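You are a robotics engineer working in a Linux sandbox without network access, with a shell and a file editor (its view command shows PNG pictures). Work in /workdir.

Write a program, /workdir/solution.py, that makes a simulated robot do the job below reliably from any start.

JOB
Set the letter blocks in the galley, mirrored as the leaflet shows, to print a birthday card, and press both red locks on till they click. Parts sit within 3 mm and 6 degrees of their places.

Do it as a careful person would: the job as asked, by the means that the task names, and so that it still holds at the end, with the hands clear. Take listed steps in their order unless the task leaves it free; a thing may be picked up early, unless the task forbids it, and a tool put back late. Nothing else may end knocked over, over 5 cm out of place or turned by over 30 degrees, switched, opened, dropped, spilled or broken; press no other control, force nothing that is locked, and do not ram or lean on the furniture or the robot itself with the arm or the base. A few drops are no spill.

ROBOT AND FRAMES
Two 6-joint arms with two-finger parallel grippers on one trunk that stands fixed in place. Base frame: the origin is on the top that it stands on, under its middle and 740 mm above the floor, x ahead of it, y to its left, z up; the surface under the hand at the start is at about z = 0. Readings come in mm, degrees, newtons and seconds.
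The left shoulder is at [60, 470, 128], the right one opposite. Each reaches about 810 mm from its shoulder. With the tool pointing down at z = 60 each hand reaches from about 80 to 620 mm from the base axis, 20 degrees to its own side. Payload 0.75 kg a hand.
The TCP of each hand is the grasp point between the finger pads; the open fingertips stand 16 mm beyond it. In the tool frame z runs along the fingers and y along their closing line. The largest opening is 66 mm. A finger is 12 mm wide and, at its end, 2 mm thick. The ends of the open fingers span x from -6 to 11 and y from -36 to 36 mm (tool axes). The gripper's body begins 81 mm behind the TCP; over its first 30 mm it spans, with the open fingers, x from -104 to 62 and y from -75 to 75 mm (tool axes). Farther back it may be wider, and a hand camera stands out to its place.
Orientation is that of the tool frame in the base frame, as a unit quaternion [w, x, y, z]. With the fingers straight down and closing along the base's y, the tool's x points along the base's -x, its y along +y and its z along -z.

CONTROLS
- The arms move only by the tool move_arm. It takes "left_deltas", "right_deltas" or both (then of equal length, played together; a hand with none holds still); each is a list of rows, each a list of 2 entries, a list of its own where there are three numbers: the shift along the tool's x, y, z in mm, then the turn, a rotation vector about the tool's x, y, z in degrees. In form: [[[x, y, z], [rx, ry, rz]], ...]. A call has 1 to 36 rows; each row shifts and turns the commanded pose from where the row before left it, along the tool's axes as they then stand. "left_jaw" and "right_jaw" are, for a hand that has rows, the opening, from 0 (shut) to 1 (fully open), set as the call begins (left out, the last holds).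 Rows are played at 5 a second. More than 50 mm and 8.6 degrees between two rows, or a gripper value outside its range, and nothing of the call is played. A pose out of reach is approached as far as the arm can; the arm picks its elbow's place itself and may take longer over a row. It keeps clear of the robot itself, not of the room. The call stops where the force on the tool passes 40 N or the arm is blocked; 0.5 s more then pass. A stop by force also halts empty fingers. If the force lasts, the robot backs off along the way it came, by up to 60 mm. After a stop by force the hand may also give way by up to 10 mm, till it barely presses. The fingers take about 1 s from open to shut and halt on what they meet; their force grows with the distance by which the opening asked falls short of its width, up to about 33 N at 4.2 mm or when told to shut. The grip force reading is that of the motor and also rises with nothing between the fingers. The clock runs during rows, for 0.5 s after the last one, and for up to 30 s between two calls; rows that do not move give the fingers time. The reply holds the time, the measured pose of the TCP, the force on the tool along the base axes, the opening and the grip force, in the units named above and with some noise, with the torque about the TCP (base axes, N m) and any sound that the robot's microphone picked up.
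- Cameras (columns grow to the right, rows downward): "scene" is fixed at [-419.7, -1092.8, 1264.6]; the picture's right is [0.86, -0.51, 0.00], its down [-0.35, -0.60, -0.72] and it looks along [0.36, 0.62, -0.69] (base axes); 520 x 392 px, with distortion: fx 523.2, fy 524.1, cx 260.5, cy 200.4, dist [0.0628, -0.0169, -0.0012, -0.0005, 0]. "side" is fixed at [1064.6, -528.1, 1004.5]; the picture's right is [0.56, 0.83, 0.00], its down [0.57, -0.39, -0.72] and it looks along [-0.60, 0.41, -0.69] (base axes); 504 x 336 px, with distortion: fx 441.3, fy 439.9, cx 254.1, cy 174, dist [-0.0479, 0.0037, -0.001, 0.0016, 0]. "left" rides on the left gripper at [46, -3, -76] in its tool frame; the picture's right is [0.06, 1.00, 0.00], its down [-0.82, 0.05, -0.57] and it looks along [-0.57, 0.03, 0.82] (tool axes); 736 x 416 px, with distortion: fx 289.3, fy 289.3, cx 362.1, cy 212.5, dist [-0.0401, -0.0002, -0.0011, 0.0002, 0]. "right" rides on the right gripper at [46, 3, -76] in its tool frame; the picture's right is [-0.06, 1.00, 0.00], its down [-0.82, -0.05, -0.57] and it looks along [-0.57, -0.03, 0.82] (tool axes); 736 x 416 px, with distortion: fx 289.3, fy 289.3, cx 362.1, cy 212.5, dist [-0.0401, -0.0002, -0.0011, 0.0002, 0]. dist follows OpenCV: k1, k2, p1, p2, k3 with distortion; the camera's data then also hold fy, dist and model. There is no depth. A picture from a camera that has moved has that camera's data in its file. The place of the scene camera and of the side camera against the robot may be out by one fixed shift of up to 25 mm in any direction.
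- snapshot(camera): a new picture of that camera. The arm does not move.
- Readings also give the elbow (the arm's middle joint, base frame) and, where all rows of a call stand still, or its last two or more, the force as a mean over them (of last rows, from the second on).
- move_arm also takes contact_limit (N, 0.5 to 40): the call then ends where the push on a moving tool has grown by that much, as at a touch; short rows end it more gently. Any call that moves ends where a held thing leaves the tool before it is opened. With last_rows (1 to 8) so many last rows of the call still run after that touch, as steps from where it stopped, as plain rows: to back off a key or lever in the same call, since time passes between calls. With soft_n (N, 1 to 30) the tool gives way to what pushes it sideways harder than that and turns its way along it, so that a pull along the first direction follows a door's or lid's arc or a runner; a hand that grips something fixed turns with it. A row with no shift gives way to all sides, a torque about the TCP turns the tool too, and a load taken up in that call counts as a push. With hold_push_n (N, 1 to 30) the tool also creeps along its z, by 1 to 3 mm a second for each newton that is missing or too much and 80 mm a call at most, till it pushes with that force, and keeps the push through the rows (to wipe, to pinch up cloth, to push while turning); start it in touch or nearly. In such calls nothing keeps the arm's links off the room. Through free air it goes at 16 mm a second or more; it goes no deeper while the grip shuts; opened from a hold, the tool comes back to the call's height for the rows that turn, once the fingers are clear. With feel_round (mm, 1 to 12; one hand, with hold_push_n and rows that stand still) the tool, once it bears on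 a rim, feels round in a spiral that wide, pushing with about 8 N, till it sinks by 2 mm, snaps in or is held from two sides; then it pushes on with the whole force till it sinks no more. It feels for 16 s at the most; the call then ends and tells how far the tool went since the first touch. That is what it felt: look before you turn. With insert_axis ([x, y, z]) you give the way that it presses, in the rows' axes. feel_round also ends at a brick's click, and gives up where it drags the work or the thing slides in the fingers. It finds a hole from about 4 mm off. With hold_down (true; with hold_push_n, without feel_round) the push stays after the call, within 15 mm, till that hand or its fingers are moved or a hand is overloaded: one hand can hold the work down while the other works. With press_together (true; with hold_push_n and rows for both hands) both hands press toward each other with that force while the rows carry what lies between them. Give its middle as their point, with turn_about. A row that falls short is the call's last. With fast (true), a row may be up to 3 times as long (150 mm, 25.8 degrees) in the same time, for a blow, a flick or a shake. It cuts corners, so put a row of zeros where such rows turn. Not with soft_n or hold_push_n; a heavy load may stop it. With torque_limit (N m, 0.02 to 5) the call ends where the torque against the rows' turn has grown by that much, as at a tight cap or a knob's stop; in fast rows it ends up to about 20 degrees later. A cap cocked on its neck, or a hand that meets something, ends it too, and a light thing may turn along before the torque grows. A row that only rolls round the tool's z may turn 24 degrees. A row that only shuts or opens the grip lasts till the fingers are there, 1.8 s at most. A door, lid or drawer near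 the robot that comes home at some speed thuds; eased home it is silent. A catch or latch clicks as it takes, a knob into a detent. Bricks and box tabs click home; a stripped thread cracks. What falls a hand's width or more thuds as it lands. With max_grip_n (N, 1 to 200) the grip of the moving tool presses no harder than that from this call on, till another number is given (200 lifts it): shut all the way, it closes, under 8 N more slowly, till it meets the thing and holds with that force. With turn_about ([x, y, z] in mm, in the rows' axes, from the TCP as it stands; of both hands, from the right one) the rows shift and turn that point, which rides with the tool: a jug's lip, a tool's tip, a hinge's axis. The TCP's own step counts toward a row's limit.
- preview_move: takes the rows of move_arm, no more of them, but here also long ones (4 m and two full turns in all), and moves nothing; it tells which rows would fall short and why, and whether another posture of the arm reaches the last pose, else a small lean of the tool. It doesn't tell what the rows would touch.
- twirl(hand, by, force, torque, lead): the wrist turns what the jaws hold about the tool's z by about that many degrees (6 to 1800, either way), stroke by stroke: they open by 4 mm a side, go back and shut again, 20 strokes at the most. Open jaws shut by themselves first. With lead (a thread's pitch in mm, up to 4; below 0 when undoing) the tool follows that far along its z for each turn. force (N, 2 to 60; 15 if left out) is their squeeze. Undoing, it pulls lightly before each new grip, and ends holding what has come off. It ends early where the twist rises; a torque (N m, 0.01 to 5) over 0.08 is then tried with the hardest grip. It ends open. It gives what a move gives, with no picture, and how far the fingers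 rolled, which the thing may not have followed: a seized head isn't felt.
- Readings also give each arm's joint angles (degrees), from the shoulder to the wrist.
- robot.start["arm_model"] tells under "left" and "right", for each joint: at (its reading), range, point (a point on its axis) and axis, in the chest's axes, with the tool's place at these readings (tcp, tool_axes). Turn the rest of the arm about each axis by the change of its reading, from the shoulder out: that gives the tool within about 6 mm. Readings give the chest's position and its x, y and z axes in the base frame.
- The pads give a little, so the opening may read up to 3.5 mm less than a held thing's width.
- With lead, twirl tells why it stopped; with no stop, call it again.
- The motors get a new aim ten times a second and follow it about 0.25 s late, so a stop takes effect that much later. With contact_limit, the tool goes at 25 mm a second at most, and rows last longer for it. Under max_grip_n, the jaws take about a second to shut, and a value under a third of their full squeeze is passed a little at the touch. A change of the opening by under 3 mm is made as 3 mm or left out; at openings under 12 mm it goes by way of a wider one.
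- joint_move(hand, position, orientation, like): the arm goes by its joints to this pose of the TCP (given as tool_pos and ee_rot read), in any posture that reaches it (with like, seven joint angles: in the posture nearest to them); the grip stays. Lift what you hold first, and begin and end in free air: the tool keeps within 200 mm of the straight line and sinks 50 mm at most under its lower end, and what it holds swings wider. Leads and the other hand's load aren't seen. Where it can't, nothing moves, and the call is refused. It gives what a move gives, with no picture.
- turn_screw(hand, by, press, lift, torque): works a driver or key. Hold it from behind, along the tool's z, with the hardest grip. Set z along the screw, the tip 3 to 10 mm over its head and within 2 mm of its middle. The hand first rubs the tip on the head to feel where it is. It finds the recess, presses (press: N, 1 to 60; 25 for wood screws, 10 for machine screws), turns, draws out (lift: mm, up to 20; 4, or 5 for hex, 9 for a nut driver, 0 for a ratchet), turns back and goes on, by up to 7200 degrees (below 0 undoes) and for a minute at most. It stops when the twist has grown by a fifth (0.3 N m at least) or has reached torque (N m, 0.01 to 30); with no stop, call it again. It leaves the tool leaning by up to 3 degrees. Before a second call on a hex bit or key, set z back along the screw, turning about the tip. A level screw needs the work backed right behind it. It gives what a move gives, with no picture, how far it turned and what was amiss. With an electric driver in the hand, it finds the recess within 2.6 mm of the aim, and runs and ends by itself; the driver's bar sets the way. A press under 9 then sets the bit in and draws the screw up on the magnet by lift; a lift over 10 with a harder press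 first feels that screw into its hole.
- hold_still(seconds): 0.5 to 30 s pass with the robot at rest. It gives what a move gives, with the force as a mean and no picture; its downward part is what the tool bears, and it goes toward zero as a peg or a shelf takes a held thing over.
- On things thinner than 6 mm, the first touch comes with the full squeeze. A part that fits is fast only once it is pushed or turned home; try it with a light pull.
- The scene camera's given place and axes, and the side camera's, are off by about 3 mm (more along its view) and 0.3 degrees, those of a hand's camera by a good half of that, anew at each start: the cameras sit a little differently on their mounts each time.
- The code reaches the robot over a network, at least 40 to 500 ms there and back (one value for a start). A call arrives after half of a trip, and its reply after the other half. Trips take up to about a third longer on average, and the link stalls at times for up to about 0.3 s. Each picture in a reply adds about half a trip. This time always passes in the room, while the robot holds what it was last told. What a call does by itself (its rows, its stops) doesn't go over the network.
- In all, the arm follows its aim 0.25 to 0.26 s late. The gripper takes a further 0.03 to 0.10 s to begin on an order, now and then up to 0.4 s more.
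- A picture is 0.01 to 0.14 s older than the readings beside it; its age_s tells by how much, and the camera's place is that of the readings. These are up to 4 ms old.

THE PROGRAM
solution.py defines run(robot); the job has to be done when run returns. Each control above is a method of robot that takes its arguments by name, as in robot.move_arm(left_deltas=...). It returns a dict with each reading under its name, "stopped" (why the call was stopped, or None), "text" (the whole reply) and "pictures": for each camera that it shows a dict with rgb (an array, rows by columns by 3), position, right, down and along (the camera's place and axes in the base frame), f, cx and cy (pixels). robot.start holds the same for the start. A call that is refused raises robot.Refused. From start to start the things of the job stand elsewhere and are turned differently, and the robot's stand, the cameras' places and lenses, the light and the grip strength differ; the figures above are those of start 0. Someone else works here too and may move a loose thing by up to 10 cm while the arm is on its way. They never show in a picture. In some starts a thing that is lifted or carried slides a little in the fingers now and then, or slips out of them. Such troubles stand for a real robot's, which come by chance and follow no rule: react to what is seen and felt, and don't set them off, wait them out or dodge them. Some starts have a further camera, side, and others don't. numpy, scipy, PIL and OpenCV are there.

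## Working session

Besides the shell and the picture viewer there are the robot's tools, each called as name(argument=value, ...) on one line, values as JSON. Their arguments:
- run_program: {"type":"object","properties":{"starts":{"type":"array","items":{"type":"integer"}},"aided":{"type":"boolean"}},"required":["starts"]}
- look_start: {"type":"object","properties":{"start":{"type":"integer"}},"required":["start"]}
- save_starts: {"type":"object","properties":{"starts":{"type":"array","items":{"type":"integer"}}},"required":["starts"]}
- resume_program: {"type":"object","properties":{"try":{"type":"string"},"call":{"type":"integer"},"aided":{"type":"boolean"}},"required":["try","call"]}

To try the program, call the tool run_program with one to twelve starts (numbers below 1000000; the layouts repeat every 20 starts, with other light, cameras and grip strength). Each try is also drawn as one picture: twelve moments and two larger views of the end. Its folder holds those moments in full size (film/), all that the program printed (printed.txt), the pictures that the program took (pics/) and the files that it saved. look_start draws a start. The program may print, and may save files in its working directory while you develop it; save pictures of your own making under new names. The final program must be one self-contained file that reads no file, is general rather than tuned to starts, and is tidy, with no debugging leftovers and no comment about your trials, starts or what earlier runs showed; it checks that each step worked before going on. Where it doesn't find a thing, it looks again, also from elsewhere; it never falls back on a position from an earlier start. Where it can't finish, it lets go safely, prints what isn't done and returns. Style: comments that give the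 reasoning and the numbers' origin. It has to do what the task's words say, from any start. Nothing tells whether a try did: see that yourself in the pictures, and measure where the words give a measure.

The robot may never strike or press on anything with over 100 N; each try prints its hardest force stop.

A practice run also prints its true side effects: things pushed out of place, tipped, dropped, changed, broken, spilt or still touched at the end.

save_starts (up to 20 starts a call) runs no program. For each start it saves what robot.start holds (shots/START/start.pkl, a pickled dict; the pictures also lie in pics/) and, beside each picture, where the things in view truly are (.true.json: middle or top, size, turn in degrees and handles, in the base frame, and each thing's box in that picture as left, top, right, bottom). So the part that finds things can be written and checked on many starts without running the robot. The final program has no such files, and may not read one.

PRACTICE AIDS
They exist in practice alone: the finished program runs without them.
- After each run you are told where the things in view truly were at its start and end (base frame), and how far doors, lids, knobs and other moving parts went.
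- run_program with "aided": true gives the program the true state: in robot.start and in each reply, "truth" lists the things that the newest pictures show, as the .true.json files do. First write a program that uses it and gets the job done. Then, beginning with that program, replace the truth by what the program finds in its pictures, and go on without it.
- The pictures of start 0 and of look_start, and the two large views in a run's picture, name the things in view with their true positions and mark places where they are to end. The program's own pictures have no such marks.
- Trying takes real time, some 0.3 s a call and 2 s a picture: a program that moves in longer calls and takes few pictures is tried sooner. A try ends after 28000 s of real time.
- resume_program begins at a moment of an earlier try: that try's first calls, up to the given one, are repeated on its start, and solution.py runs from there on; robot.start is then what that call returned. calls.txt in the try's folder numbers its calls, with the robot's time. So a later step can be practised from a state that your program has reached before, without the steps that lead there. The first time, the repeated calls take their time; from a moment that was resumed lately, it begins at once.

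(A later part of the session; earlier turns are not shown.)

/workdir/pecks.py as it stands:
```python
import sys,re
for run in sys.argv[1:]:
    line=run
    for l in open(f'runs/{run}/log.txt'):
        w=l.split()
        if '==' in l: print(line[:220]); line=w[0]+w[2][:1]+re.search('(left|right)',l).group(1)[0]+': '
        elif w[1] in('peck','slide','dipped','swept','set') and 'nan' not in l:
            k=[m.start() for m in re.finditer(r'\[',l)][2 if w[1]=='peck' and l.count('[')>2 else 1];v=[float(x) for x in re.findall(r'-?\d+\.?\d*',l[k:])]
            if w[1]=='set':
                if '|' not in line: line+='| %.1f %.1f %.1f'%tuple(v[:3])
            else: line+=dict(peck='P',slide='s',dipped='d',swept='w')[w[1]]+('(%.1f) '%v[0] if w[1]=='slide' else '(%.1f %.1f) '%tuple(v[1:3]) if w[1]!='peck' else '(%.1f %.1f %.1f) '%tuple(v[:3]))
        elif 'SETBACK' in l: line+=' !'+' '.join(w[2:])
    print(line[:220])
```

```bash
cd /workdir && ls && wc -l src/*.py solution.py && ls runs 2>/dev/null | tail -5; cat brief.sh
```

```text
all.pkl
an.py
an2.py
an3.py
brief.sh
build.py
cam.py
camerr.py
collect.py
collect_held.py
collect_look.py
data.py
ed.py
eng.py
fing.py
fr.py
fr2.py
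gal.pkl
galcal.py
glyph0.py
glyph1.py
glyphs.pkl
glyphs0.py
heldA.pkl
heldB.pkl
heldlock.pkl
heldref.pkl
hv.py
kin.py
kinerr.py
leaf.py
lg.py
lookA.pkl
lookB.pkl
looklock.pkl
lv.py
p.py
p2.py
p3.py
pecks.py
pic.py
pics
pins.py
probe.py
probe2.py
replay.py
runs
shots
solution.py
src
src_014
src_015
start0
t_d1.py
t_d2.py
t_d3.py
t_dbg.py
t_det.py
t_held.py
t_plan.py
t_plan2.py
tr.py
trace.py
up.py
v
   246 src/a_base.py
   474 src/b_vision.py
   272 src/c_robot.py
   212 src/d_plan.py
   245 src/e_scene.py
   557 src/f_job.py
    31 src/z_debug.py
  2037 solution.py
  4074 total
015_start28
016_start23
016_start48
017_start43
017_start48
grep -E "SETBACK|STOPPED|TEXT|REFUSED|MOVED|NOT SET|clicked" runs/$1/log.txt | grep -v 'TEXT stops so far' | cut -c1-${2:-120} | head -${3:-25}
```

```bash
cd /workdir && cat src/f_job.py
```

```text
# ---------------------------------------------------------------------------------------------- the job

class Job:
    def __init__(self, robot):
        self.calibration = Calibration()
        self.arms = {hand: Arm(robot, hand, self.calibration) for hand in SHOULDERS}
        self.scene = Scene(self.calibration)
        self.planner = Planner(self.calibration)
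        self.working = None         # the arm that isn't parked
        self.taken_from = None      # where the held part stood
        self.lost_at = np.eye(4)    # where a part was last missed
        self.dropped = None         # the kind of a part that has slipped out and hasn't been looked for
        self.failed = []            # plans that didn't work out

    # ------------------------------------------------------------------------------------------ getting about

    @staticmethod
    def parking(arm):
        return shift(290, arm.side * 390, 220) @ DOWN

    def use(self, hand):
        """Only one arm is out at a time."""
        if self.working and self.working.hand != hand:
            self.travel(self.working, self.parking(self.working), FULL_OPENING)
        self.working = self.arms.get(hand)
        return self.working

    def rise(self, arm, step=12):
        """Straight up, until the fingertips are as high as when carrying."""
        lack = CARRY + GRIP_HEIGHT - apply(arm.tool, TIP)[2]
        if lack > 6:
            arm.move(shift(z=lack) @ arm.tool, step=step)
        if not arm.aim_known:
            arm.jump(arm.tool)

    def travel(self, arm, goal, opening=None):
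        """To a pose at carrying height or above: straight if that is clear, else by way of roomier places."""
        self.rise(arm)
        start = arm.tool

        def drawn_in(T, share):
            easy = np.array([330, arm.side * 230, max(T[2, 3], 110)])
            return shift(*(share * (easy - T[:3, 3]))) @ T
        for share in (0, 0.3, 0.6, 1):
            path = arm.route([drawn_in(start, share), drawn_in(goal, share), goal] if share else [goal])
            tools = np.array([self.calibration.tool(arm.hand, q) for q in path])
            if (share == 1 or self.planner.keeps_clear(tools)) and arm.can_follow(path):
                if arm.follow(path, opening):
                    return
                break
        raise Setback("the arm can't get there")

    # ------------------------------------------------------------------------------------------ looking round

    @staticmethod
    def survey_poses(arm, shifted):
        """Views of the arm's half of the table. From this height each one adds a strip 100 mm deep."""
        return [shift(x, arm.side * (y - shifted), 220 - shifted) @ turn(Z, shifted) @ DOWN for x, y in
                ((235, 330), (320, 340), (405, 340), (405, 150), (320, 130), (235, 110), (150, 110), (160, 260))]

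    def pictures_from(self, arm, poses):
        pictures = []
        for T in poses:
            self.travel(arm, T, FULL_OPENING)
            pictures.append(arm.snapshot())
        return pictures

    def view_of(self, T, height, spins, best_lean=0):
        """An arm and its pose for looking down on a frame's origin, with the tool spun by one of these angles."""
        views = [(self.planner.strain(hand, view) + 0.5 * (self.arms[hand] is not self.working) + abs(lean - best_lean) / 20,
                  hand, view) for hand in self.arms for spin in spins for lean in (0, 12, -12, 24, -24)
                 for view in [level(T) @ turn(Z, spin) @ turn(Y, lean) @ shift(z=height) @ DOWN]]
        strain, hand, view = min(views, key=lambda v: v[0])
        if not np.isfinite(strain):
            raise Setback("there is no way to look there")
        return self.use(hand), view

    def galley_views(self, arm):
        """Pictures of the galley with the wrist turned and leant in several ways, which sets its errors apart."""
        pictures = []
        for along, spin, lean in ((70, 0, 12), (-70, 60, -12), (-70, 180, 12), (70, -100, -12)):
            view = self.calibration.galley() @ shift(along, 0, 140) @ turn(Z, spin) @ turn(Y, lean) @ DOWN
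            for share in np.arange(0, 0.6, 0.1):
                nearer = shift(*(share * (np.array([230, arm.side * 300, 140]) - view[:3, 3]))) @ view
                if self.planner.strain(arm.hand, nearer) < 1.2:
                    self.travel(arm, nearer)
                    pictures.append(arm.snapshot())
                    self.scene.fit_galley(pictures[-1])
                    break
        return pictures

    def explore(self):
        """Finds the galley, calibrates each arm on it, and then finds the leaflet, the parts and the bare table."""
        for arm in self.arms.values():
            arm.jump(self.parking(arm))
        everything, surveys = [], []
        for hand in self.arms:
            arm = self.use(hand)
            for shifted in (0, 30, -20):
                pictures = self.pictures_from(arm, self.survey_poses(arm, shifted))
                nominal = inverse(self.calibration.mounts[hand])
                self.calibration.shift_fingers(hand, finger_offset(pictures, nominal))
                for picture in pictures:
                    picture.hide_fingers(inverse(self.calibration.mount(hand)), arm.opening, 3)
                middle = [p for p in pictures if abs(p.read[1, 3]) < 200]
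                if everything and sum(bool(self.scene.fit_galley(p)) for p in self.scene.fullest_first(middle)) >= 2:
                    break
                if self.scene.find_galley(middle):
                    break
            else:
                raise Setback("the galley isn't to be seen")
            surveys += pictures
            pictures = pictures + self.galley_views(arm)
            # The first fits were linearised far from the truth; go over them again.
            self.calibration.forget(hand)
            self.calibration.loosen_galley(2, 0.5)
            for picture in self.scene.fullest_first(pictures):
                self.scene.fit_galley(picture)
            everything += pictures
            log("calibration", hand, self.calibration.x[Calibration.FIRST[hand]:][:16], self.calibration.x[32:])   #D
        leaflet = leaflet_plane(everything, [self.scene.camera(p) for p in everything])
        self.take_stock(surveys, np.array([520.0, 0, 0.5]) if leaflet is None else leaflet)
        if leaflet is None:         # then allow for one right behind the farthest thing
            outline = apply(self.calibration.galley(), GALLEY_EDGES[:, :3])
            leaflet = np.array([max([outline[:, 0].max()] + [p.T[0, 3] + 20 for p in self.scene.parts]) + 15, 0, 0.5])
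        self.planner.leaflet = leaflet
        spots = self.scene.bare_table(surveys)
        self.planner.free_spots = spots[spots[:, 0] < leaflet[0] + leaflet[1] * spots[:, 1] - 45]
        log("leaflet", leaflet, "spots", len(self.planner.free_spots))   #D
        log("parts", *[f"{p.kind}{np.round(p.T[:3, 3])}/{heading(p.T):.0f}/{p.score:.2f}" for p in self.scene.parts])   #D

    def take_stock(self, pictures, leaflet):
        for picture in pictures:
            x, y, z = self.scene.camera(picture)[:3, 3]
            self.scene.look_for_parts(picture, (x, y, TRAY_FLOOR / 2), (-0.1 * z, 0.9 * z), (-z, z), leaflet)

    def examine(self, kind, spot):
        """Looks at something unexplained from all round and at a slant, as a lying block has its letter on a side."""
        pictures = []
        for spin in (0, 90, 180, 270):
            with suppress(Setback):
                arm, view = self.view_of(shift(*spot, 10), 75, (spin, spin - 30, spin + 30), best_lean=-24)
                pictures += self.pictures_from(arm, [view])
        known = len(self.scene.parts)
        for picture in pictures:
            self.scene.look_for_parts(picture, (*spot, TRAY_FLOOR / 2), (-40, 40), (-40, 40), self.planner.leaflet)
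        log("  examine", kind, spot, len(pictures), len(self.scene.parts) - known)   #D
        if len(pictures) > 1 and len(self.scene.parts) <= known:
            self.scene.make_out(pictures, kind, spot)

    def search(self, kind):
        """Looks for another part of a kind, beginning where one was last missed; tells whether one is found."""
        def count():
            return sum(p.kind == kind for p in self.scene.parts)
        known, near = count(), self.lost_at
        for shifted in (0, 30, -20):
            examined = []
            for arm in sorted(self.arms.values(), key=lambda arm: -arm.side * near[1, 3]):
                for view in sorted(self.survey_poses(arm, shifted), key=lambda view: apart(view, near)):
                    pictures = self.pictures_from(self.use(arm.hand), [view])
                    self.take_stock(pictures, self.planner.leaflet)
                    for spot in self.scene.odd_spots(pictures[0], kind, self.planner.leaflet):
                        if count() <= known and all(np.linalg.norm(spot - old) > 30 for old in examined):
                            examined.append(spot)
                            self.examine(kind, spot)
                    if count() > known:
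                        return True
        return False

    def find_galley_again(self):
        for shifted in (0, 30):
            for hand in self.arms:
                arm = self.use(hand)
                pictures = self.pictures_from(arm, self.survey_poses(arm, shifted)[3:7])
                if self.scene.find_galley(pictures):
                    return
        raise Setback("the galley isn't to be seen")

    def look_at_hand(self, arm, just_taken=False):
        """A picture that updates the pose of the part in the hand, if there is one."""
        picture = arm.snapshot()
        if self.scene.held and not (self.holding(arm) and self.scene.see_held(picture, just_taken)):
            raise Setback("the part has slipped")
        return picture

    def look_at_galley(self, arm):
        """A picture that also updates the galley's pose, which each touch may shift a little."""
        picture = self.look_at_hand(arm)
        for distance, angle in ((0.6, 0.25), (8, 3)):
            self.calibration.loosen_galley(distance, angle)
            if self.scene.fit_galley(picture):
                return picture
        self.scene.galley_lost = True
        raise Setback("the galley isn't where it was")

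    # ------------------------------------------------------------------------------------------ picking up

    def choose(self, place):
        """The easiest plan for a place, or None. Where a letter comes twice, the other place gets its due.

        Loose parts in the galley come out first; only the last of them may go straight to the place."""
        scene = self.scene
        in_the_way = scene.in_the_way()
        parts = in_the_way[:1] or [p for p in scene.parts if p.kind == place.kind]
        later = [p for p in scene.places if p.kind == place.kind and p.found is None and p is not place]
        if in_the_way and [p.kind for p in in_the_way] != [place.kind]:
            place = None

        def plans(part, target):
            return self.planner.plans(part, target, [p for p in scene.parts if p is not part] + scene.set_parts(),
                                      scene.set_parts())

        def due(part):
            if not later or len(parts) < 2:
                return 0
            return min([p.cost for other in parts if other is not part for p in plans(other, later[0])[:1]] + [5])

        def distrust(plan):
            alike = [old for old in self.failed if old.hand == plan.hand and apart(old.part.T, plan.part.T) < 15]
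            turns = [untwist(inverse(old.facing @ old.grasp) @ plan.facing @ plan.grasp)[3:] for old in alike]
            return sum(0.2 + max(0, 1 - np.linalg.norm(angle) / 24) for angle in turns)
        options = [(plan.cost + extra + distrust(plan), plan)
                   for part in parts for extra in [due(part)] for plan in plans(part, place)]
        return min(options, key=lambda option: option[0])[1] if options else None

    def look_at_part(self, arm, part):
        """A close look at a part; returns it as it is now."""
        picture = arm.snapshot()
        self.scene.parts.remove(part)
        if upright(part.T):
            seen = self.scene.look_for_parts(picture, part.T[:3, 3], (-50, 50), (-50, 50), self.planner.leaflet)
        else:
            seen = self.scene.see_lying(picture, part)
        same = [p for p in seen if p in self.scene.parts and p.kind == part.kind and apart(p.T, part.T) < 20]
        if not same:
            self.lost_at = part.T
            raise Setback("the part isn't where it was")
        log("  part", part.kind, untwist(inverse(part.T) @ same[0].T), f"z {same[0].T[2, 3]:.1f} score {same[0].score:.2f}")   #D
        return same[0]

    def pick(self, plan):
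        arm, part, grasp = self.use(plan.hand), plan.part, plan.grasp
        foot, extent = footing(part.kind, part.T)
        meant = settled(part.kind, part.T) @ plan.facing @ foot
        hover = shift(z=extent[Z] + 8 - apply(grasp, TIP)[Z])
        self.travel(arm, at_height(meant, CARRY) @ grasp, plan.opening)
        if not arm.can_follow(arm.route([shift(z=-3) @ meant @ grasp])):
            raise Setback("the arm can't get down there")
        # Look from carrying height, then again with the fingertips 8 mm over the part.
        for again in (True, False):
            part = self.look_at_part(arm, part)
            foot, _ = footing(part.kind, part.T)
            if part.kind == LOCK and abs(foot[Z, Z]) > 0.5:       # on end it is the same all round
                part.T = part.T @ turn(Z, foot[Z, Z] * heading(inverse(part.T @ foot) @ meant))
            now = min((settled(part.kind, part.T) @ f @ foot for f in look_alikes(part)),
                      key=lambda T: abs(heading(inverse(meant) @ T)))
            if abs(heading(inverse(meant) @ now)) > 12:
                raise Setback("the part has been turned")
            meant = now
            if again:
                arm.move(hover @ meant @ grasp, step=12)
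        width = extent[X if abs(grasp[X, Y]) > 0.5 else Y]
        arm.settle(inverse(grasp), hover @ meant, (plan.opening - width) / 2 - 2, 5)
        arm.move(meant @ grasp, step=7, free=False)
        miss = arm.settle(inverse(grasp), meant, 1.8, 1.8)
        if np.abs(miss[:3]).max() > 3.5:
            raise Setback("the fingers don't get down round the part")
        arm.grip(0)
        log("  gripped", arm.opening, width)   #D
        if not width - 4.5 < arm.opening < width + 2:        # the pads give by up to 3.5 mm
            arm.grip(plan.opening)
            raise Setback("the fingers didn't close on the part")
        self.scene.parts.remove(part)
        self.taken_from = level(meant)
        # The pads centre the part and square it up; what is left is how it sits between them.
        held = inverse(arm.tool) @ meant
        pitch = untwist(held @ grasp)[3 + Y]
        held = shift(held[X, 3], 0, held[Z, 3]) @ turn(Y, pitch) @ shift(*-inverse(grasp)[:3, 3]) @ inverse(grasp)
        self.scene.held = Part(part.kind, held @ inverse(foot))
        self.rise(arm)
        if upright(part.T):
            self.look_at_hand(arm, just_taken=True)
        log("  in hand", untwist(grasp @ self.scene.held.T @ foot))   #D
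        return arm

    # ------------------------------------------------------------------------------------------ putting down

    @staticmethod
    def holding(arm):
        """Told to shut, the fingers stay apart only on a part; the thinnest is 12.5 mm."""
        return arm.opening > 6

    def let_go(self, arm):
        """Opens by 6 mm a side, which fits between the two lines, and goes straight up."""
        arm.relax()
        arm.grip(arm.opening + 13)      # the pads were squeezed by a millimetre
        self.scene.held = None
        self.rise(arm, step=8)

    def held_footing(self, arm):
        return footing(self.scene.held.kind, arm.tool @ self.scene.held.T)[0]

    def put_down(self, arm, spot, tipped=False):
        """Puts the held part on a free spot, as it is or tipped onto its next face."""
        held, foot = self.scene.held, self.held_footing(arm)
        if tipped:
            foot = tipped_foot(held.kind, foot)
        self.travel(arm, at_height(spot, CARRY) @ inverse(held.T @ foot))
        if not self.holding(arm):
            raise Setback("the part has slipped")
        if not tipped and upright(arm.tool @ held.T):
            self.scene.see_held(arm.snapshot())
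        arm.move(shift(z=12) @ spot @ inverse(held.T @ foot), step=12)
        arm.lower(held.T @ foot, shift(z=-8) @ spot)
        self.leave_loose(arm)

    def leave_loose(self, arm):
        held, foot = self.scene.held, self.held_footing(arm)
        self.scene.parts.append(Part(held.kind, at_height(level(arm.tool @ held.T @ foot), 0) @ inverse(foot)))
        self.let_go(arm)

    def in_galley(self, arm):
        """The held part's pose in the galley's frame."""
        return inverse(self.scene.galley) @ arm.tool @ self.scene.held.T

    def bring_over(self, arm, T):
        """Brings the held part to T in the galley's frame, with a look from carrying height and one from there."""
        scene = self.scene
        self.travel(arm, self.calibration.galley() @ at_height(T, CARRY) @ inverse(scene.held.T))
        self.look_at_galley(arm)
        arm.move(scene.galley @ T @ inverse(scene.held.T), step=10)
        self.look_at_galley(arm)

    def leave(self, arm, place):
        """Lets go of the part at its place and checks how it sits."""
        place.found = self.in_galley(arm)
        self.let_go(arm)
        picture = self.look_at_galley(arm)
        if not (self.scene.see_set(picture, place) and place.suits(place.found, for_now=True)):
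            self.scene.unset(self.inspect([place], for_now=True))
        elif place.before:
            self.scene.see_set(picture, place.before)

    def set_block(self, arm, place):
        """Puts the block into its channel 3.5 mm short of its neighbour, then pushes it up to its place.

        The arm strays by more than the 1.5 mm of play. So the block goes in on a slant: its low end dips into
        the channel with room to spare, and is moved up to the wall, where the high end drops off its rail."""
        scene, held = self.scene, self.scene.held
        lean = slant(arm.hand, place, scene.galley)
        low_side, dip = -np.sign(lean[Z, Y]), abs(lean[Z, Y]) * BLOCK_LENGTH / 2
        seat = shift(z=dip) @ place.T
        short = -3.5 + (min(0, place.before.found[X, 3] - place.before.T[X, 3]) if place.before else 0)
        self.bring_over(arm, at_height(shift(short - 1, -3 * low_side) @ seat, RAIL_TOP + dip + 6) @ lean)

        def frame():
            return held.T @ inverse(lean)

        def miss():
            return untwist(inverse(seat) @ self.in_galley(arm) @ inverse(lean))

        def steer(x, y, z, step):
            arm.steer(frame(), scene.galley @ shift(x, y * low_side, z) @ seat, free=False, step=step)

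        def inside():
            return miss()[Z] < 3 and abs(miss()[Y]) < 1.5
        # Over the seat, the block is at 8 mm with its low end on a rail, at 4 mm with its high end, else in.
        for attempt, aside in enumerate((3, 3, 4, 4, 5, 3)):
            if attempt % 2 == 0 or miss()[Z] > 7:
                over = scene.galley @ shift(short, -aside * low_side) @ seat
                if arm.settle(frame(), at_height(over, RAIL_TOP + dip + 4), 1.5, 2.5)[Z] > 6:
                    raise Setback("something is in the block's way")
                arm.lower(frame(), shift(z=3) @ over)
                log("  dipped", aside, low_side, miss())   #D
            for beyond in (0.5, 2, 3.5, 5, 6.5, 8.5):       # bearing down lightly, or it drags the galley along
                if not 3 < miss()[Z] < 7 or miss()[Y] * low_side > 0.8:
                    break
                steer(short, beyond, miss()[Z] - 3, step=3)
                log("  swept", beyond, miss())   #D
            if 3 < miss()[Z] < 7:
                arm.lower(frame(), scene.galley @ shift(short, low_side, 1) @ seat)
            arm.relax()
            self.look_at_galley(arm)
            log("  peck", miss())   #D
            if not inside():
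                continue
            before = scene.galley
            for beyond in (1, 2, 3.5, 5, 7, 9, 11):         # just off the floor, where it slides easily
                if miss()[X] > -0.3 or (inverse(before) @ scene.galley)[X, 3] > 1.2:    # there, or pushing the galley
                    break
                steer(beyond, 0, 2, step=2)
                self.look_at_galley(arm)
                log("  slide", beyond, miss(), (inverse(before) @ scene.galley)[:2, 3])   #D
            if miss()[Z] > 2.5:
                arm.lower(frame(), scene.galley @ shift(miss()[X], 0.5 * low_side, 1) @ seat)
                log("  sunk", miss())   #D
            if inside():
                return self.leave(arm, place)
        raise Setback("the block doesn't go into its channel")

    def set_lock(self, arm, place):
        """Feels the lock onto its pin, whose chamfer forgives about a millimetre."""
        scene, held = self.scene, self.scene.held
        self.bring_over(arm, at_height(shift(-2) @ place.T, PIN_TOP + 6))       # clear of the last block
        clicks = arm.clicks

        def miss():
            return untwist(inverse(place.T) @ self.in_galley(arm))

        def on_pin():
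            return miss()[Z] < (PIN_TOP - FLOOR) / 2
        offsets = [radius * turn(Z, angle)[:2, X] for radius, angles in
                   ((0, (0, 0)), (1.3, (180, 0, 90, 270)), (2.2, range(180, 540, 45))) for angle in angles]
        for offset in offsets:
            seat = shift(*offset, -2) @ place.T
            arm.settle(held.T, scene.galley @ at_height(seat, PIN_TOP + 4), 0.6, 2.5, tries=6)
            arm.lower(held.T, scene.galley @ seat)
            self.look_at_galley(arm)
            log("  peck", offset, miss())   #D
            if not on_pin():        # it has strayed on the way down: rub it over the pin's top, up to where it was aimed
                way = unit(offset - miss()[:2])
                for lead in (1, 2, 3.5):
                    if on_pin() or way @ (miss()[:2] - offset) > 0.3:
                        break
                    arm.steer(held.T, scene.galley @ shift(*(lead * way), miss()[Z] - 1) @ seat, free=False, step=2)
                    log("  swept", lead, miss())   #D
                arm.lower(held.T, scene.galley @ seat)
                self.look_at_galley(arm)
                log("  peck", offset, miss())   #D
            if on_pin():
                break
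        else:
            raise Setback("the lock doesn't go onto its pin")
        try:
            self.leave(arm, place)
        finally:
            place.clicked = arm.clicks > clicks

    def press_lock(self, place):
        """Presses a lock from above with shut fingertips: a grip would slide at 25 N, and could pull it off again."""
        top = shift(z=LOCK_TOP) @ place.T
        arm, view = self.view_of(self.scene.galley @ top, 60, (0, 180))
        self.travel(arm, view, 45)
        self.look_at_galley(arm)
        tip = inverse(pose(Rotation.from_matrix(self.scene.galley[:3, :3].T @ view[:3, :3]), (0, 0, 0)) @ shift(*-TIP))
        arm.move(self.scene.galley @ shift(z=8) @ top @ inverse(tip), 0, step=12)
        arm.grip(0)
        arm.settle(tip, self.scene.galley @ shift(z=6) @ top, 1.5, 3)
        clicks = arm.clicks
        arm.lower(tip, self.scene.galley @ shift(z=-4) @ top)
        if arm.clicks == clicks:
            arm.press()
        self.rise(arm)
        place.clicked = arm.clicks > clicks
        log("  clicked", place.clicked)   #D
        if not place.clicked:
            self.scene.unset(self.inspect([place]))

    # ------------------------------------------------------------------------------------------ the whole

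    def inspect(self, places, for_now=False):
        """Looks at these set parts from above, in up to three ways; returns those that aren't seen to sit well."""
        scene, unsure = self.scene, list(places)
        for height, spins in ((120, (90, 270)), (90, (0, 180)), (150, (45, 135, 225, 315))):
            for _, y, _, _ in LINES:
                line = [p for p in unsure if p.T[Y, 3] == y]
                if line:
                    arm, view = self.view_of(scene.galley @ shift(np.mean([p.T[X, 3] for p in line]), y), height, spins)
                    self.travel(arm, view, FULL_OPENING)
                    picture = self.look_at_galley(arm)
                    unsure = [p for p in unsure
                              if not (p in line and scene.see_set(picture, p) and p.suits(p.found, for_now))]
        return unsure

    def advance(self, place):
        """One step towards filling a place."""
        if self.dropped:            # it may have fallen into the galley
            kind, self.dropped = self.dropped, None
            self.search(kind)
        if place.found is not None:
            return self.press_lock(place)
        plan = self.choose(place)
        if plan is None:
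            if not self.search(place.kind):
                raise Impasse(f"no part for {place.name} is to be seen within reach")
            return
        log("==", place.name, plan.hand, f"cost {plan.cost:.2f} lean {180 - tilt(plan.grasp):.0f} open {plan.opening:.0f}", plan.part.kind, plan.part.T[:3, 3], "" if plan.stopover is None else plan.stopover[:2, 3], "tipped" * plan.tipped)   #D
        self.failed.append(plan)
        arm = self.pick(plan)
        if plan.stopover is not None:
            self.put_down(arm, plan.stopover, plan.tipped)
        else:
            (self.set_lock if place.kind == LOCK else self.set_block)(arm, place)
        self.failed.pop()

    def free_hand(self):
        """After a setback: puts what is held on a free spot, else where it came from, else right here."""
        arm, scene = self.working, self.scene
        if scene.held and self.holding(arm):
            spots = self.planner.open_spots(scene.parts) + [self.taken_from]
            strain = self.planner.visit(arm.hand, spots, [inverse(scene.held.T @ self.held_footing(arm))])[:, 0]
            strain[-1] = 10
            with suppress(Setback):
                self.put_down(arm, spots[strain.argmin()])
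        if scene.held and self.holding(arm):
            frame = scene.held.T @ self.held_footing(arm)
            arm.lower(frame, at_height(level(arm.tool @ frame), -8))
            self.leave_loose(arm)
        if scene.held:
            self.lost_at, self.dropped, scene.held = arm.tool, scene.held.kind, None
        if arm:
            self.rise(arm)

    def do(self):
        """Works through the places in order; returns those that don't look right at the end."""
        self.explore()
        scene = self.scene
        steps = dict.fromkeys(scene.places + [None], 0)
        blocks_checked = False
        while True:
            place = next((p for p in scene.places if not p.done), None)
            steps[place] += 1
            if steps[place] > 20:
                raise Impasse("it has been tried often enough")
            try:
                if scene.galley_lost:
                    self.find_galley_again()
                elif place is None:
                    return self.inspect(scene.places)
                elif place.kind == LOCK and not blocks_checked:     # before the locks shut them in
                    scene.unset(self.inspect([p for p in scene.places if p.kind != LOCK]))
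                    blocks_checked = True
                else:
                    blocks_checked = place.kind == LOCK
                    self.advance(place)
            except Setback as setback:
                log("SETBACK", setback)   #D
                self.free_hand()

    def finish(self):
        """Leaves the hands empty and clear of the work."""
        self.free_hand()
        self.use(None)


def run(robot):
    job, doubtful = Job(robot), []
    try:
        doubtful = job.do()
    except (Impasse, Setback, robot.Refused) as trouble:
        print("Stopped:", trouble)
    finally:
        with suppress(Setback, robot.Refused):
            job.finish()
    missing = [place.name for place in job.scene.places if not place.done or place in doubtful]
    print("Not done: " + "; ".join(missing) if missing else "Both words are set and both locks have clicked.")
```

```bash
cd /workdir && sh brief.sh 017_start43; echo ---; sh brief.sh 017_start48; python3 pecks.py 017_start43 017_start48
```

```text
[265] SETBACK the block doesn't go into its channel
[343] SETBACK the arm can't get down there
[377] SETBACK the arm can't get down there
[380] SETBACK the arm can't get down there
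[930] SETBACK the block doesn't go into its channel
[951] SETBACK the part isn't where it was
[1081] TEXT stopped in row 1 (right hand): the force on the tool passed its limit at 40 N (the readings are from after t
[1081] STOPPED stopped in row 1 (right hand): the force on the tool passed its limit at 40 N (the readings are from afte
[1085]   clicked False
[1097] TEXT heard: snap
[1100]   clicked True
[1138] TEXT heard: snap
[1141]   clicked True
---
[91]     held q 0.18 0.76 [-0.58  0.02 -3.67 -0.01  2.14 -0.  ] MOVED
[193]     held q 0.49 0.77 [-0.02 -0.01 -2.88 -0.    0.1  -0.  ] MOVED
[567] TEXT stopped in row 1 (left hand): the force on the tool passed its limit at 46 N (the readings are from after the
[567] STOPPED stopped in row 1 (left hand): the force on the tool passed its limit at 46 N (the readings are from after 
[571]   clicked False
[589] TEXT stopped in row 1 (left hand): the force on the tool passed its limit at 43 N (the readings are from after the
[589] STOPPED stopped in row 1 (left hand): the force on the tool passed its limit at 43 N (the readings are from after 
[593]   clicked False
[611] TEXT heard: snap
[614]   clicked True
[786] TEXT stopped in row 1 (left hand): the force on the tool passed its limit at 46 N (the readings are from after the
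[786] STOPPED stopped in row 1 (left hand): the force on the tool passed its limit at 46 N (the readings are from after 
[790]   clicked False
[804] TEXT heard: snap
[807]   clicked True
017_start43
[78]Hl: d(-5.0 6.3) w(-2.1 6.3) w(-0.3 3.9) w(-0.2 4.1) w(-0.3 3.6) w(-0.4 3.8) w(0.3 3.8) P(-1.2 -0.9 3.6) w(-0.1 3.4) w(0.1 3.3) w(0.0 3.7) w(-0.0 3.3) w(-0.1 3.5) w(-0.1 3.7) P(-2.2 -0.9 3.5) d(-6.0 6.3) w(-2.7 5.9) w
[166]Al: d(-5.6 6.2) w(-2.9 5.7) w(0.4 4.0) w(0.4 3.9) w(0.3 4.4) w(0.4 4.3) w(0.0 4.2) P(-2.3 -0.4 6.5) w(0.5 3.9) w(0.5 3.8) w(-0.1 4.2) w(0.5 3.9) w(0.2 4.3) w(0.2 4.1) P(-2.3 -0.6 4.5) d(-5.4 5.8) w(-2.8 5.5) w(0.6 3
[278]Al: 
[303]Ar: d(5.0 4.8) w(1.8 4.0) w(0.0 3.1) w(0.1 2.7) P(-2.3 0.1 2.9) s(-0.4) s(-0.1) | -0.4 -0.2 0.6
[340]Pr:  !the arm can't get down there
[343]Pr: d(4.4 4.1) w(2.7 3.4) w(0.8 1.9) P(-3.9 0.7 2.0) s(0.9) | 0.4 -0.1 0.5
[374]Pr:  !the arm can't get down there
[377]Pr:  !the arm can't get down there
[380]Pr: d(3.8 4.7) w(3.1 4.2) w(0.1 2.5) P(-2.9 0.3 2.5) s(-0.8) s(-0.0) | -0.3 0.4 0.3
[416]Yl: d(-5.3 5.0) w(-1.9 4.3) w(0.1 2.6) P(-4.7 -0.2 2.5) s(-0.1) | -0.9 0.2 0.3
[451]Br: d(4.5 5.7) w(3.4 5.4) w(-0.1 3.8) w(0.5 1.1) P(-3.7 0.4 1.4) s(-0.2) | -0.3 -0.5 1.4
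[540]Ir: 
[561]Il: 
[587]Ir: d(4.0 4.6) w(2.6 4.0) w(0.1 2.4) P(-4.0 -0.1 2.8) s(-0.1) | -0.1 -0.4 0.7
[621]Rl: 
[647]Rr: d(2.8 4.8) w(2.3 4.4) w(-0.1 2.9) P(-3.5 0.0 3.0) w(0.8 2.0) P(-2.6 0.2 2.0) s(-0.4) s(0.5) | -0.1 -0.2 0.9
[687]Tl: 
[713]Tr: d(4.7 4.3) w(2.5 4.0) w(0.2 1.4) P(-3.8 0.1 1.4) s(0.6) | -0.0 -0.1 0.8
[746]Hr: d(4.5 4.1) w(2.5 4.1) w(1.8 4.1) w(0.2 2.0) P(-3.4 0.1 2.2) s(0.4) | 0.0 0.0 1.6
[777]Dr: d(4.5 5.0) w(2.0 4.2) w(0.4 2.8) P(-2.0 0.0 3.0) w(0.3 1.1) P(-1.9 0.4 0.8) s(0.9) | -0.2 -0.3 1.1
[810]Ar: d(5.3 4.5) w(3.4 4.6) w(0.3 3.6) w(0.7 2.9) P(-2.3 0.3 2.8) s(-1.0) s(0.9) | 0.1 -0.1 0.9
[844]Yl: d(-6.7 4.8) w(-2.4 4.3) w(0.4 3.3) w(0.5 3.3) w(0.0 2.2) P(-3.2 -0.5 2.4) s(1.0) w(-0.1 1.7) P(0.1 -0.7 3.1) d(-8.1 5.3) w(-2.1 4.3) w(0.2 4.1) w(0.2 4.2) w(-0.6 1.8) P(-4.2 -0.7 2.4) s(1.7) w(-1.4 4.0) w(-0.2 6
[945]Yr:  !the part isn't where it was
[996]Yr: d(3.6 4.0) w(2.5 3.4) w(1.6 3.3) w(0.1 2.3) P(-2.3 0.3 2.5) s(-0.2) | 0.2 -0.1 0.7
[1035]tr: P(-0.7 0.3 0.5) | -1.5 0.3 1.1
[1100]tr: P(-1.2 0.5 0.4) | -2.0 0.5 2.7
017_start48
[77]Hr: d(-4.6 4.8) w(-4.2 4.8) w(-0.9 2.8) P(-3.0 -0.2 3.1) w(-1.1 1.7) P(-3.3 -0.6 1.6) s(-0.1) | -0.3 0.2 1.0
[111]Al: d(4.7 4.3) w(1.4 3.6) w(-0.3 2.2) P(-4.7 0.6 2.8) s(-0.1) | -0.2 -0.1 0.2
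[144]Pr: d(-4.7 4.3) w(-3.8 4.2) w(-1.8 3.7) w(-0.7 2.1) P(-1.6 -0.7 2.3) s(0.3) | 0.8 0.2 1.3
[177]Pr: d(-4.9 4.6) w(-2.3 3.8) w(-0.6 2.2) P(-3.2 -0.6 2.5) s(0.1) | 0.3 0.3 0.4
[210]Yl: d(4.3 4.3) w(2.8 3.5) w(-0.4 1.8) P(-3.8 0.8 2.3) s(0.7) | 0.6 -0.2 0.1
[243]Br: d(-4.6 5.1) w(-0.2 2.9) P(-3.3 -0.0 2.6) s(0.1) | -0.3 -0.1 0.9
[274]Ir: d(-5.4 4.8) w(-2.1 4.1) w(-0.5 3.9) w(-0.4 3.8) w(-0.7 1.8) P(-1.8 -0.9 2.1) s(-0.2) | 0.1 0.2 0.7
[307]Rl: d(3.9 3.3) w(2.4 2.5) P(-5.1 4.1 3.4) w(3.0 3.3) w(2.4 3.3) w(-0.8 1.6) P(-3.1 0.1 1.9) s(-0.2) | -1.3 0.2 -0.2
[342]Tl: d(4.9 4.8) w(2.8 4.2) w(1.5 4.4) w(-0.3 2.9) P(-3.6 0.6 3.0) w(0.1 0.0) P(-3.7 0.5 0.6) s(0.7) | 0.7 -0.2 0.7
[376]Hl: d(3.8 4.5) w(2.3 4.1) w(-0.1 2.1) P(-2.8 0.1 2.5) s(0.5) | 0.4 -0.1 1.2
[410]Dr: d(-5.5 4.5) w(-2.1 3.8) w(-0.7 2.5) P(-3.3 -0.7 3.0) s(1.4) | 0.7 0.5 0.8
[444]Al: d(3.9 4.1) w(1.4 3.2) w(-0.1 2.1) P(-3.1 0.1 2.3) s(1.0) | 0.7 -0.1 0.8
[477]Yl: d(3.5 4.4) w(1.6 3.8) w(0.3 2.5) P(-3.2 0.3 2.9) s(0.4) | -0.3 -0.3 0.7
[515]tr: P(-0.7 0.1 -0.0) | 2.6 -0.3 3.3
[740]tl: P(-1.5 0.6 -0.5) | -1.9 0.2 4.6
```

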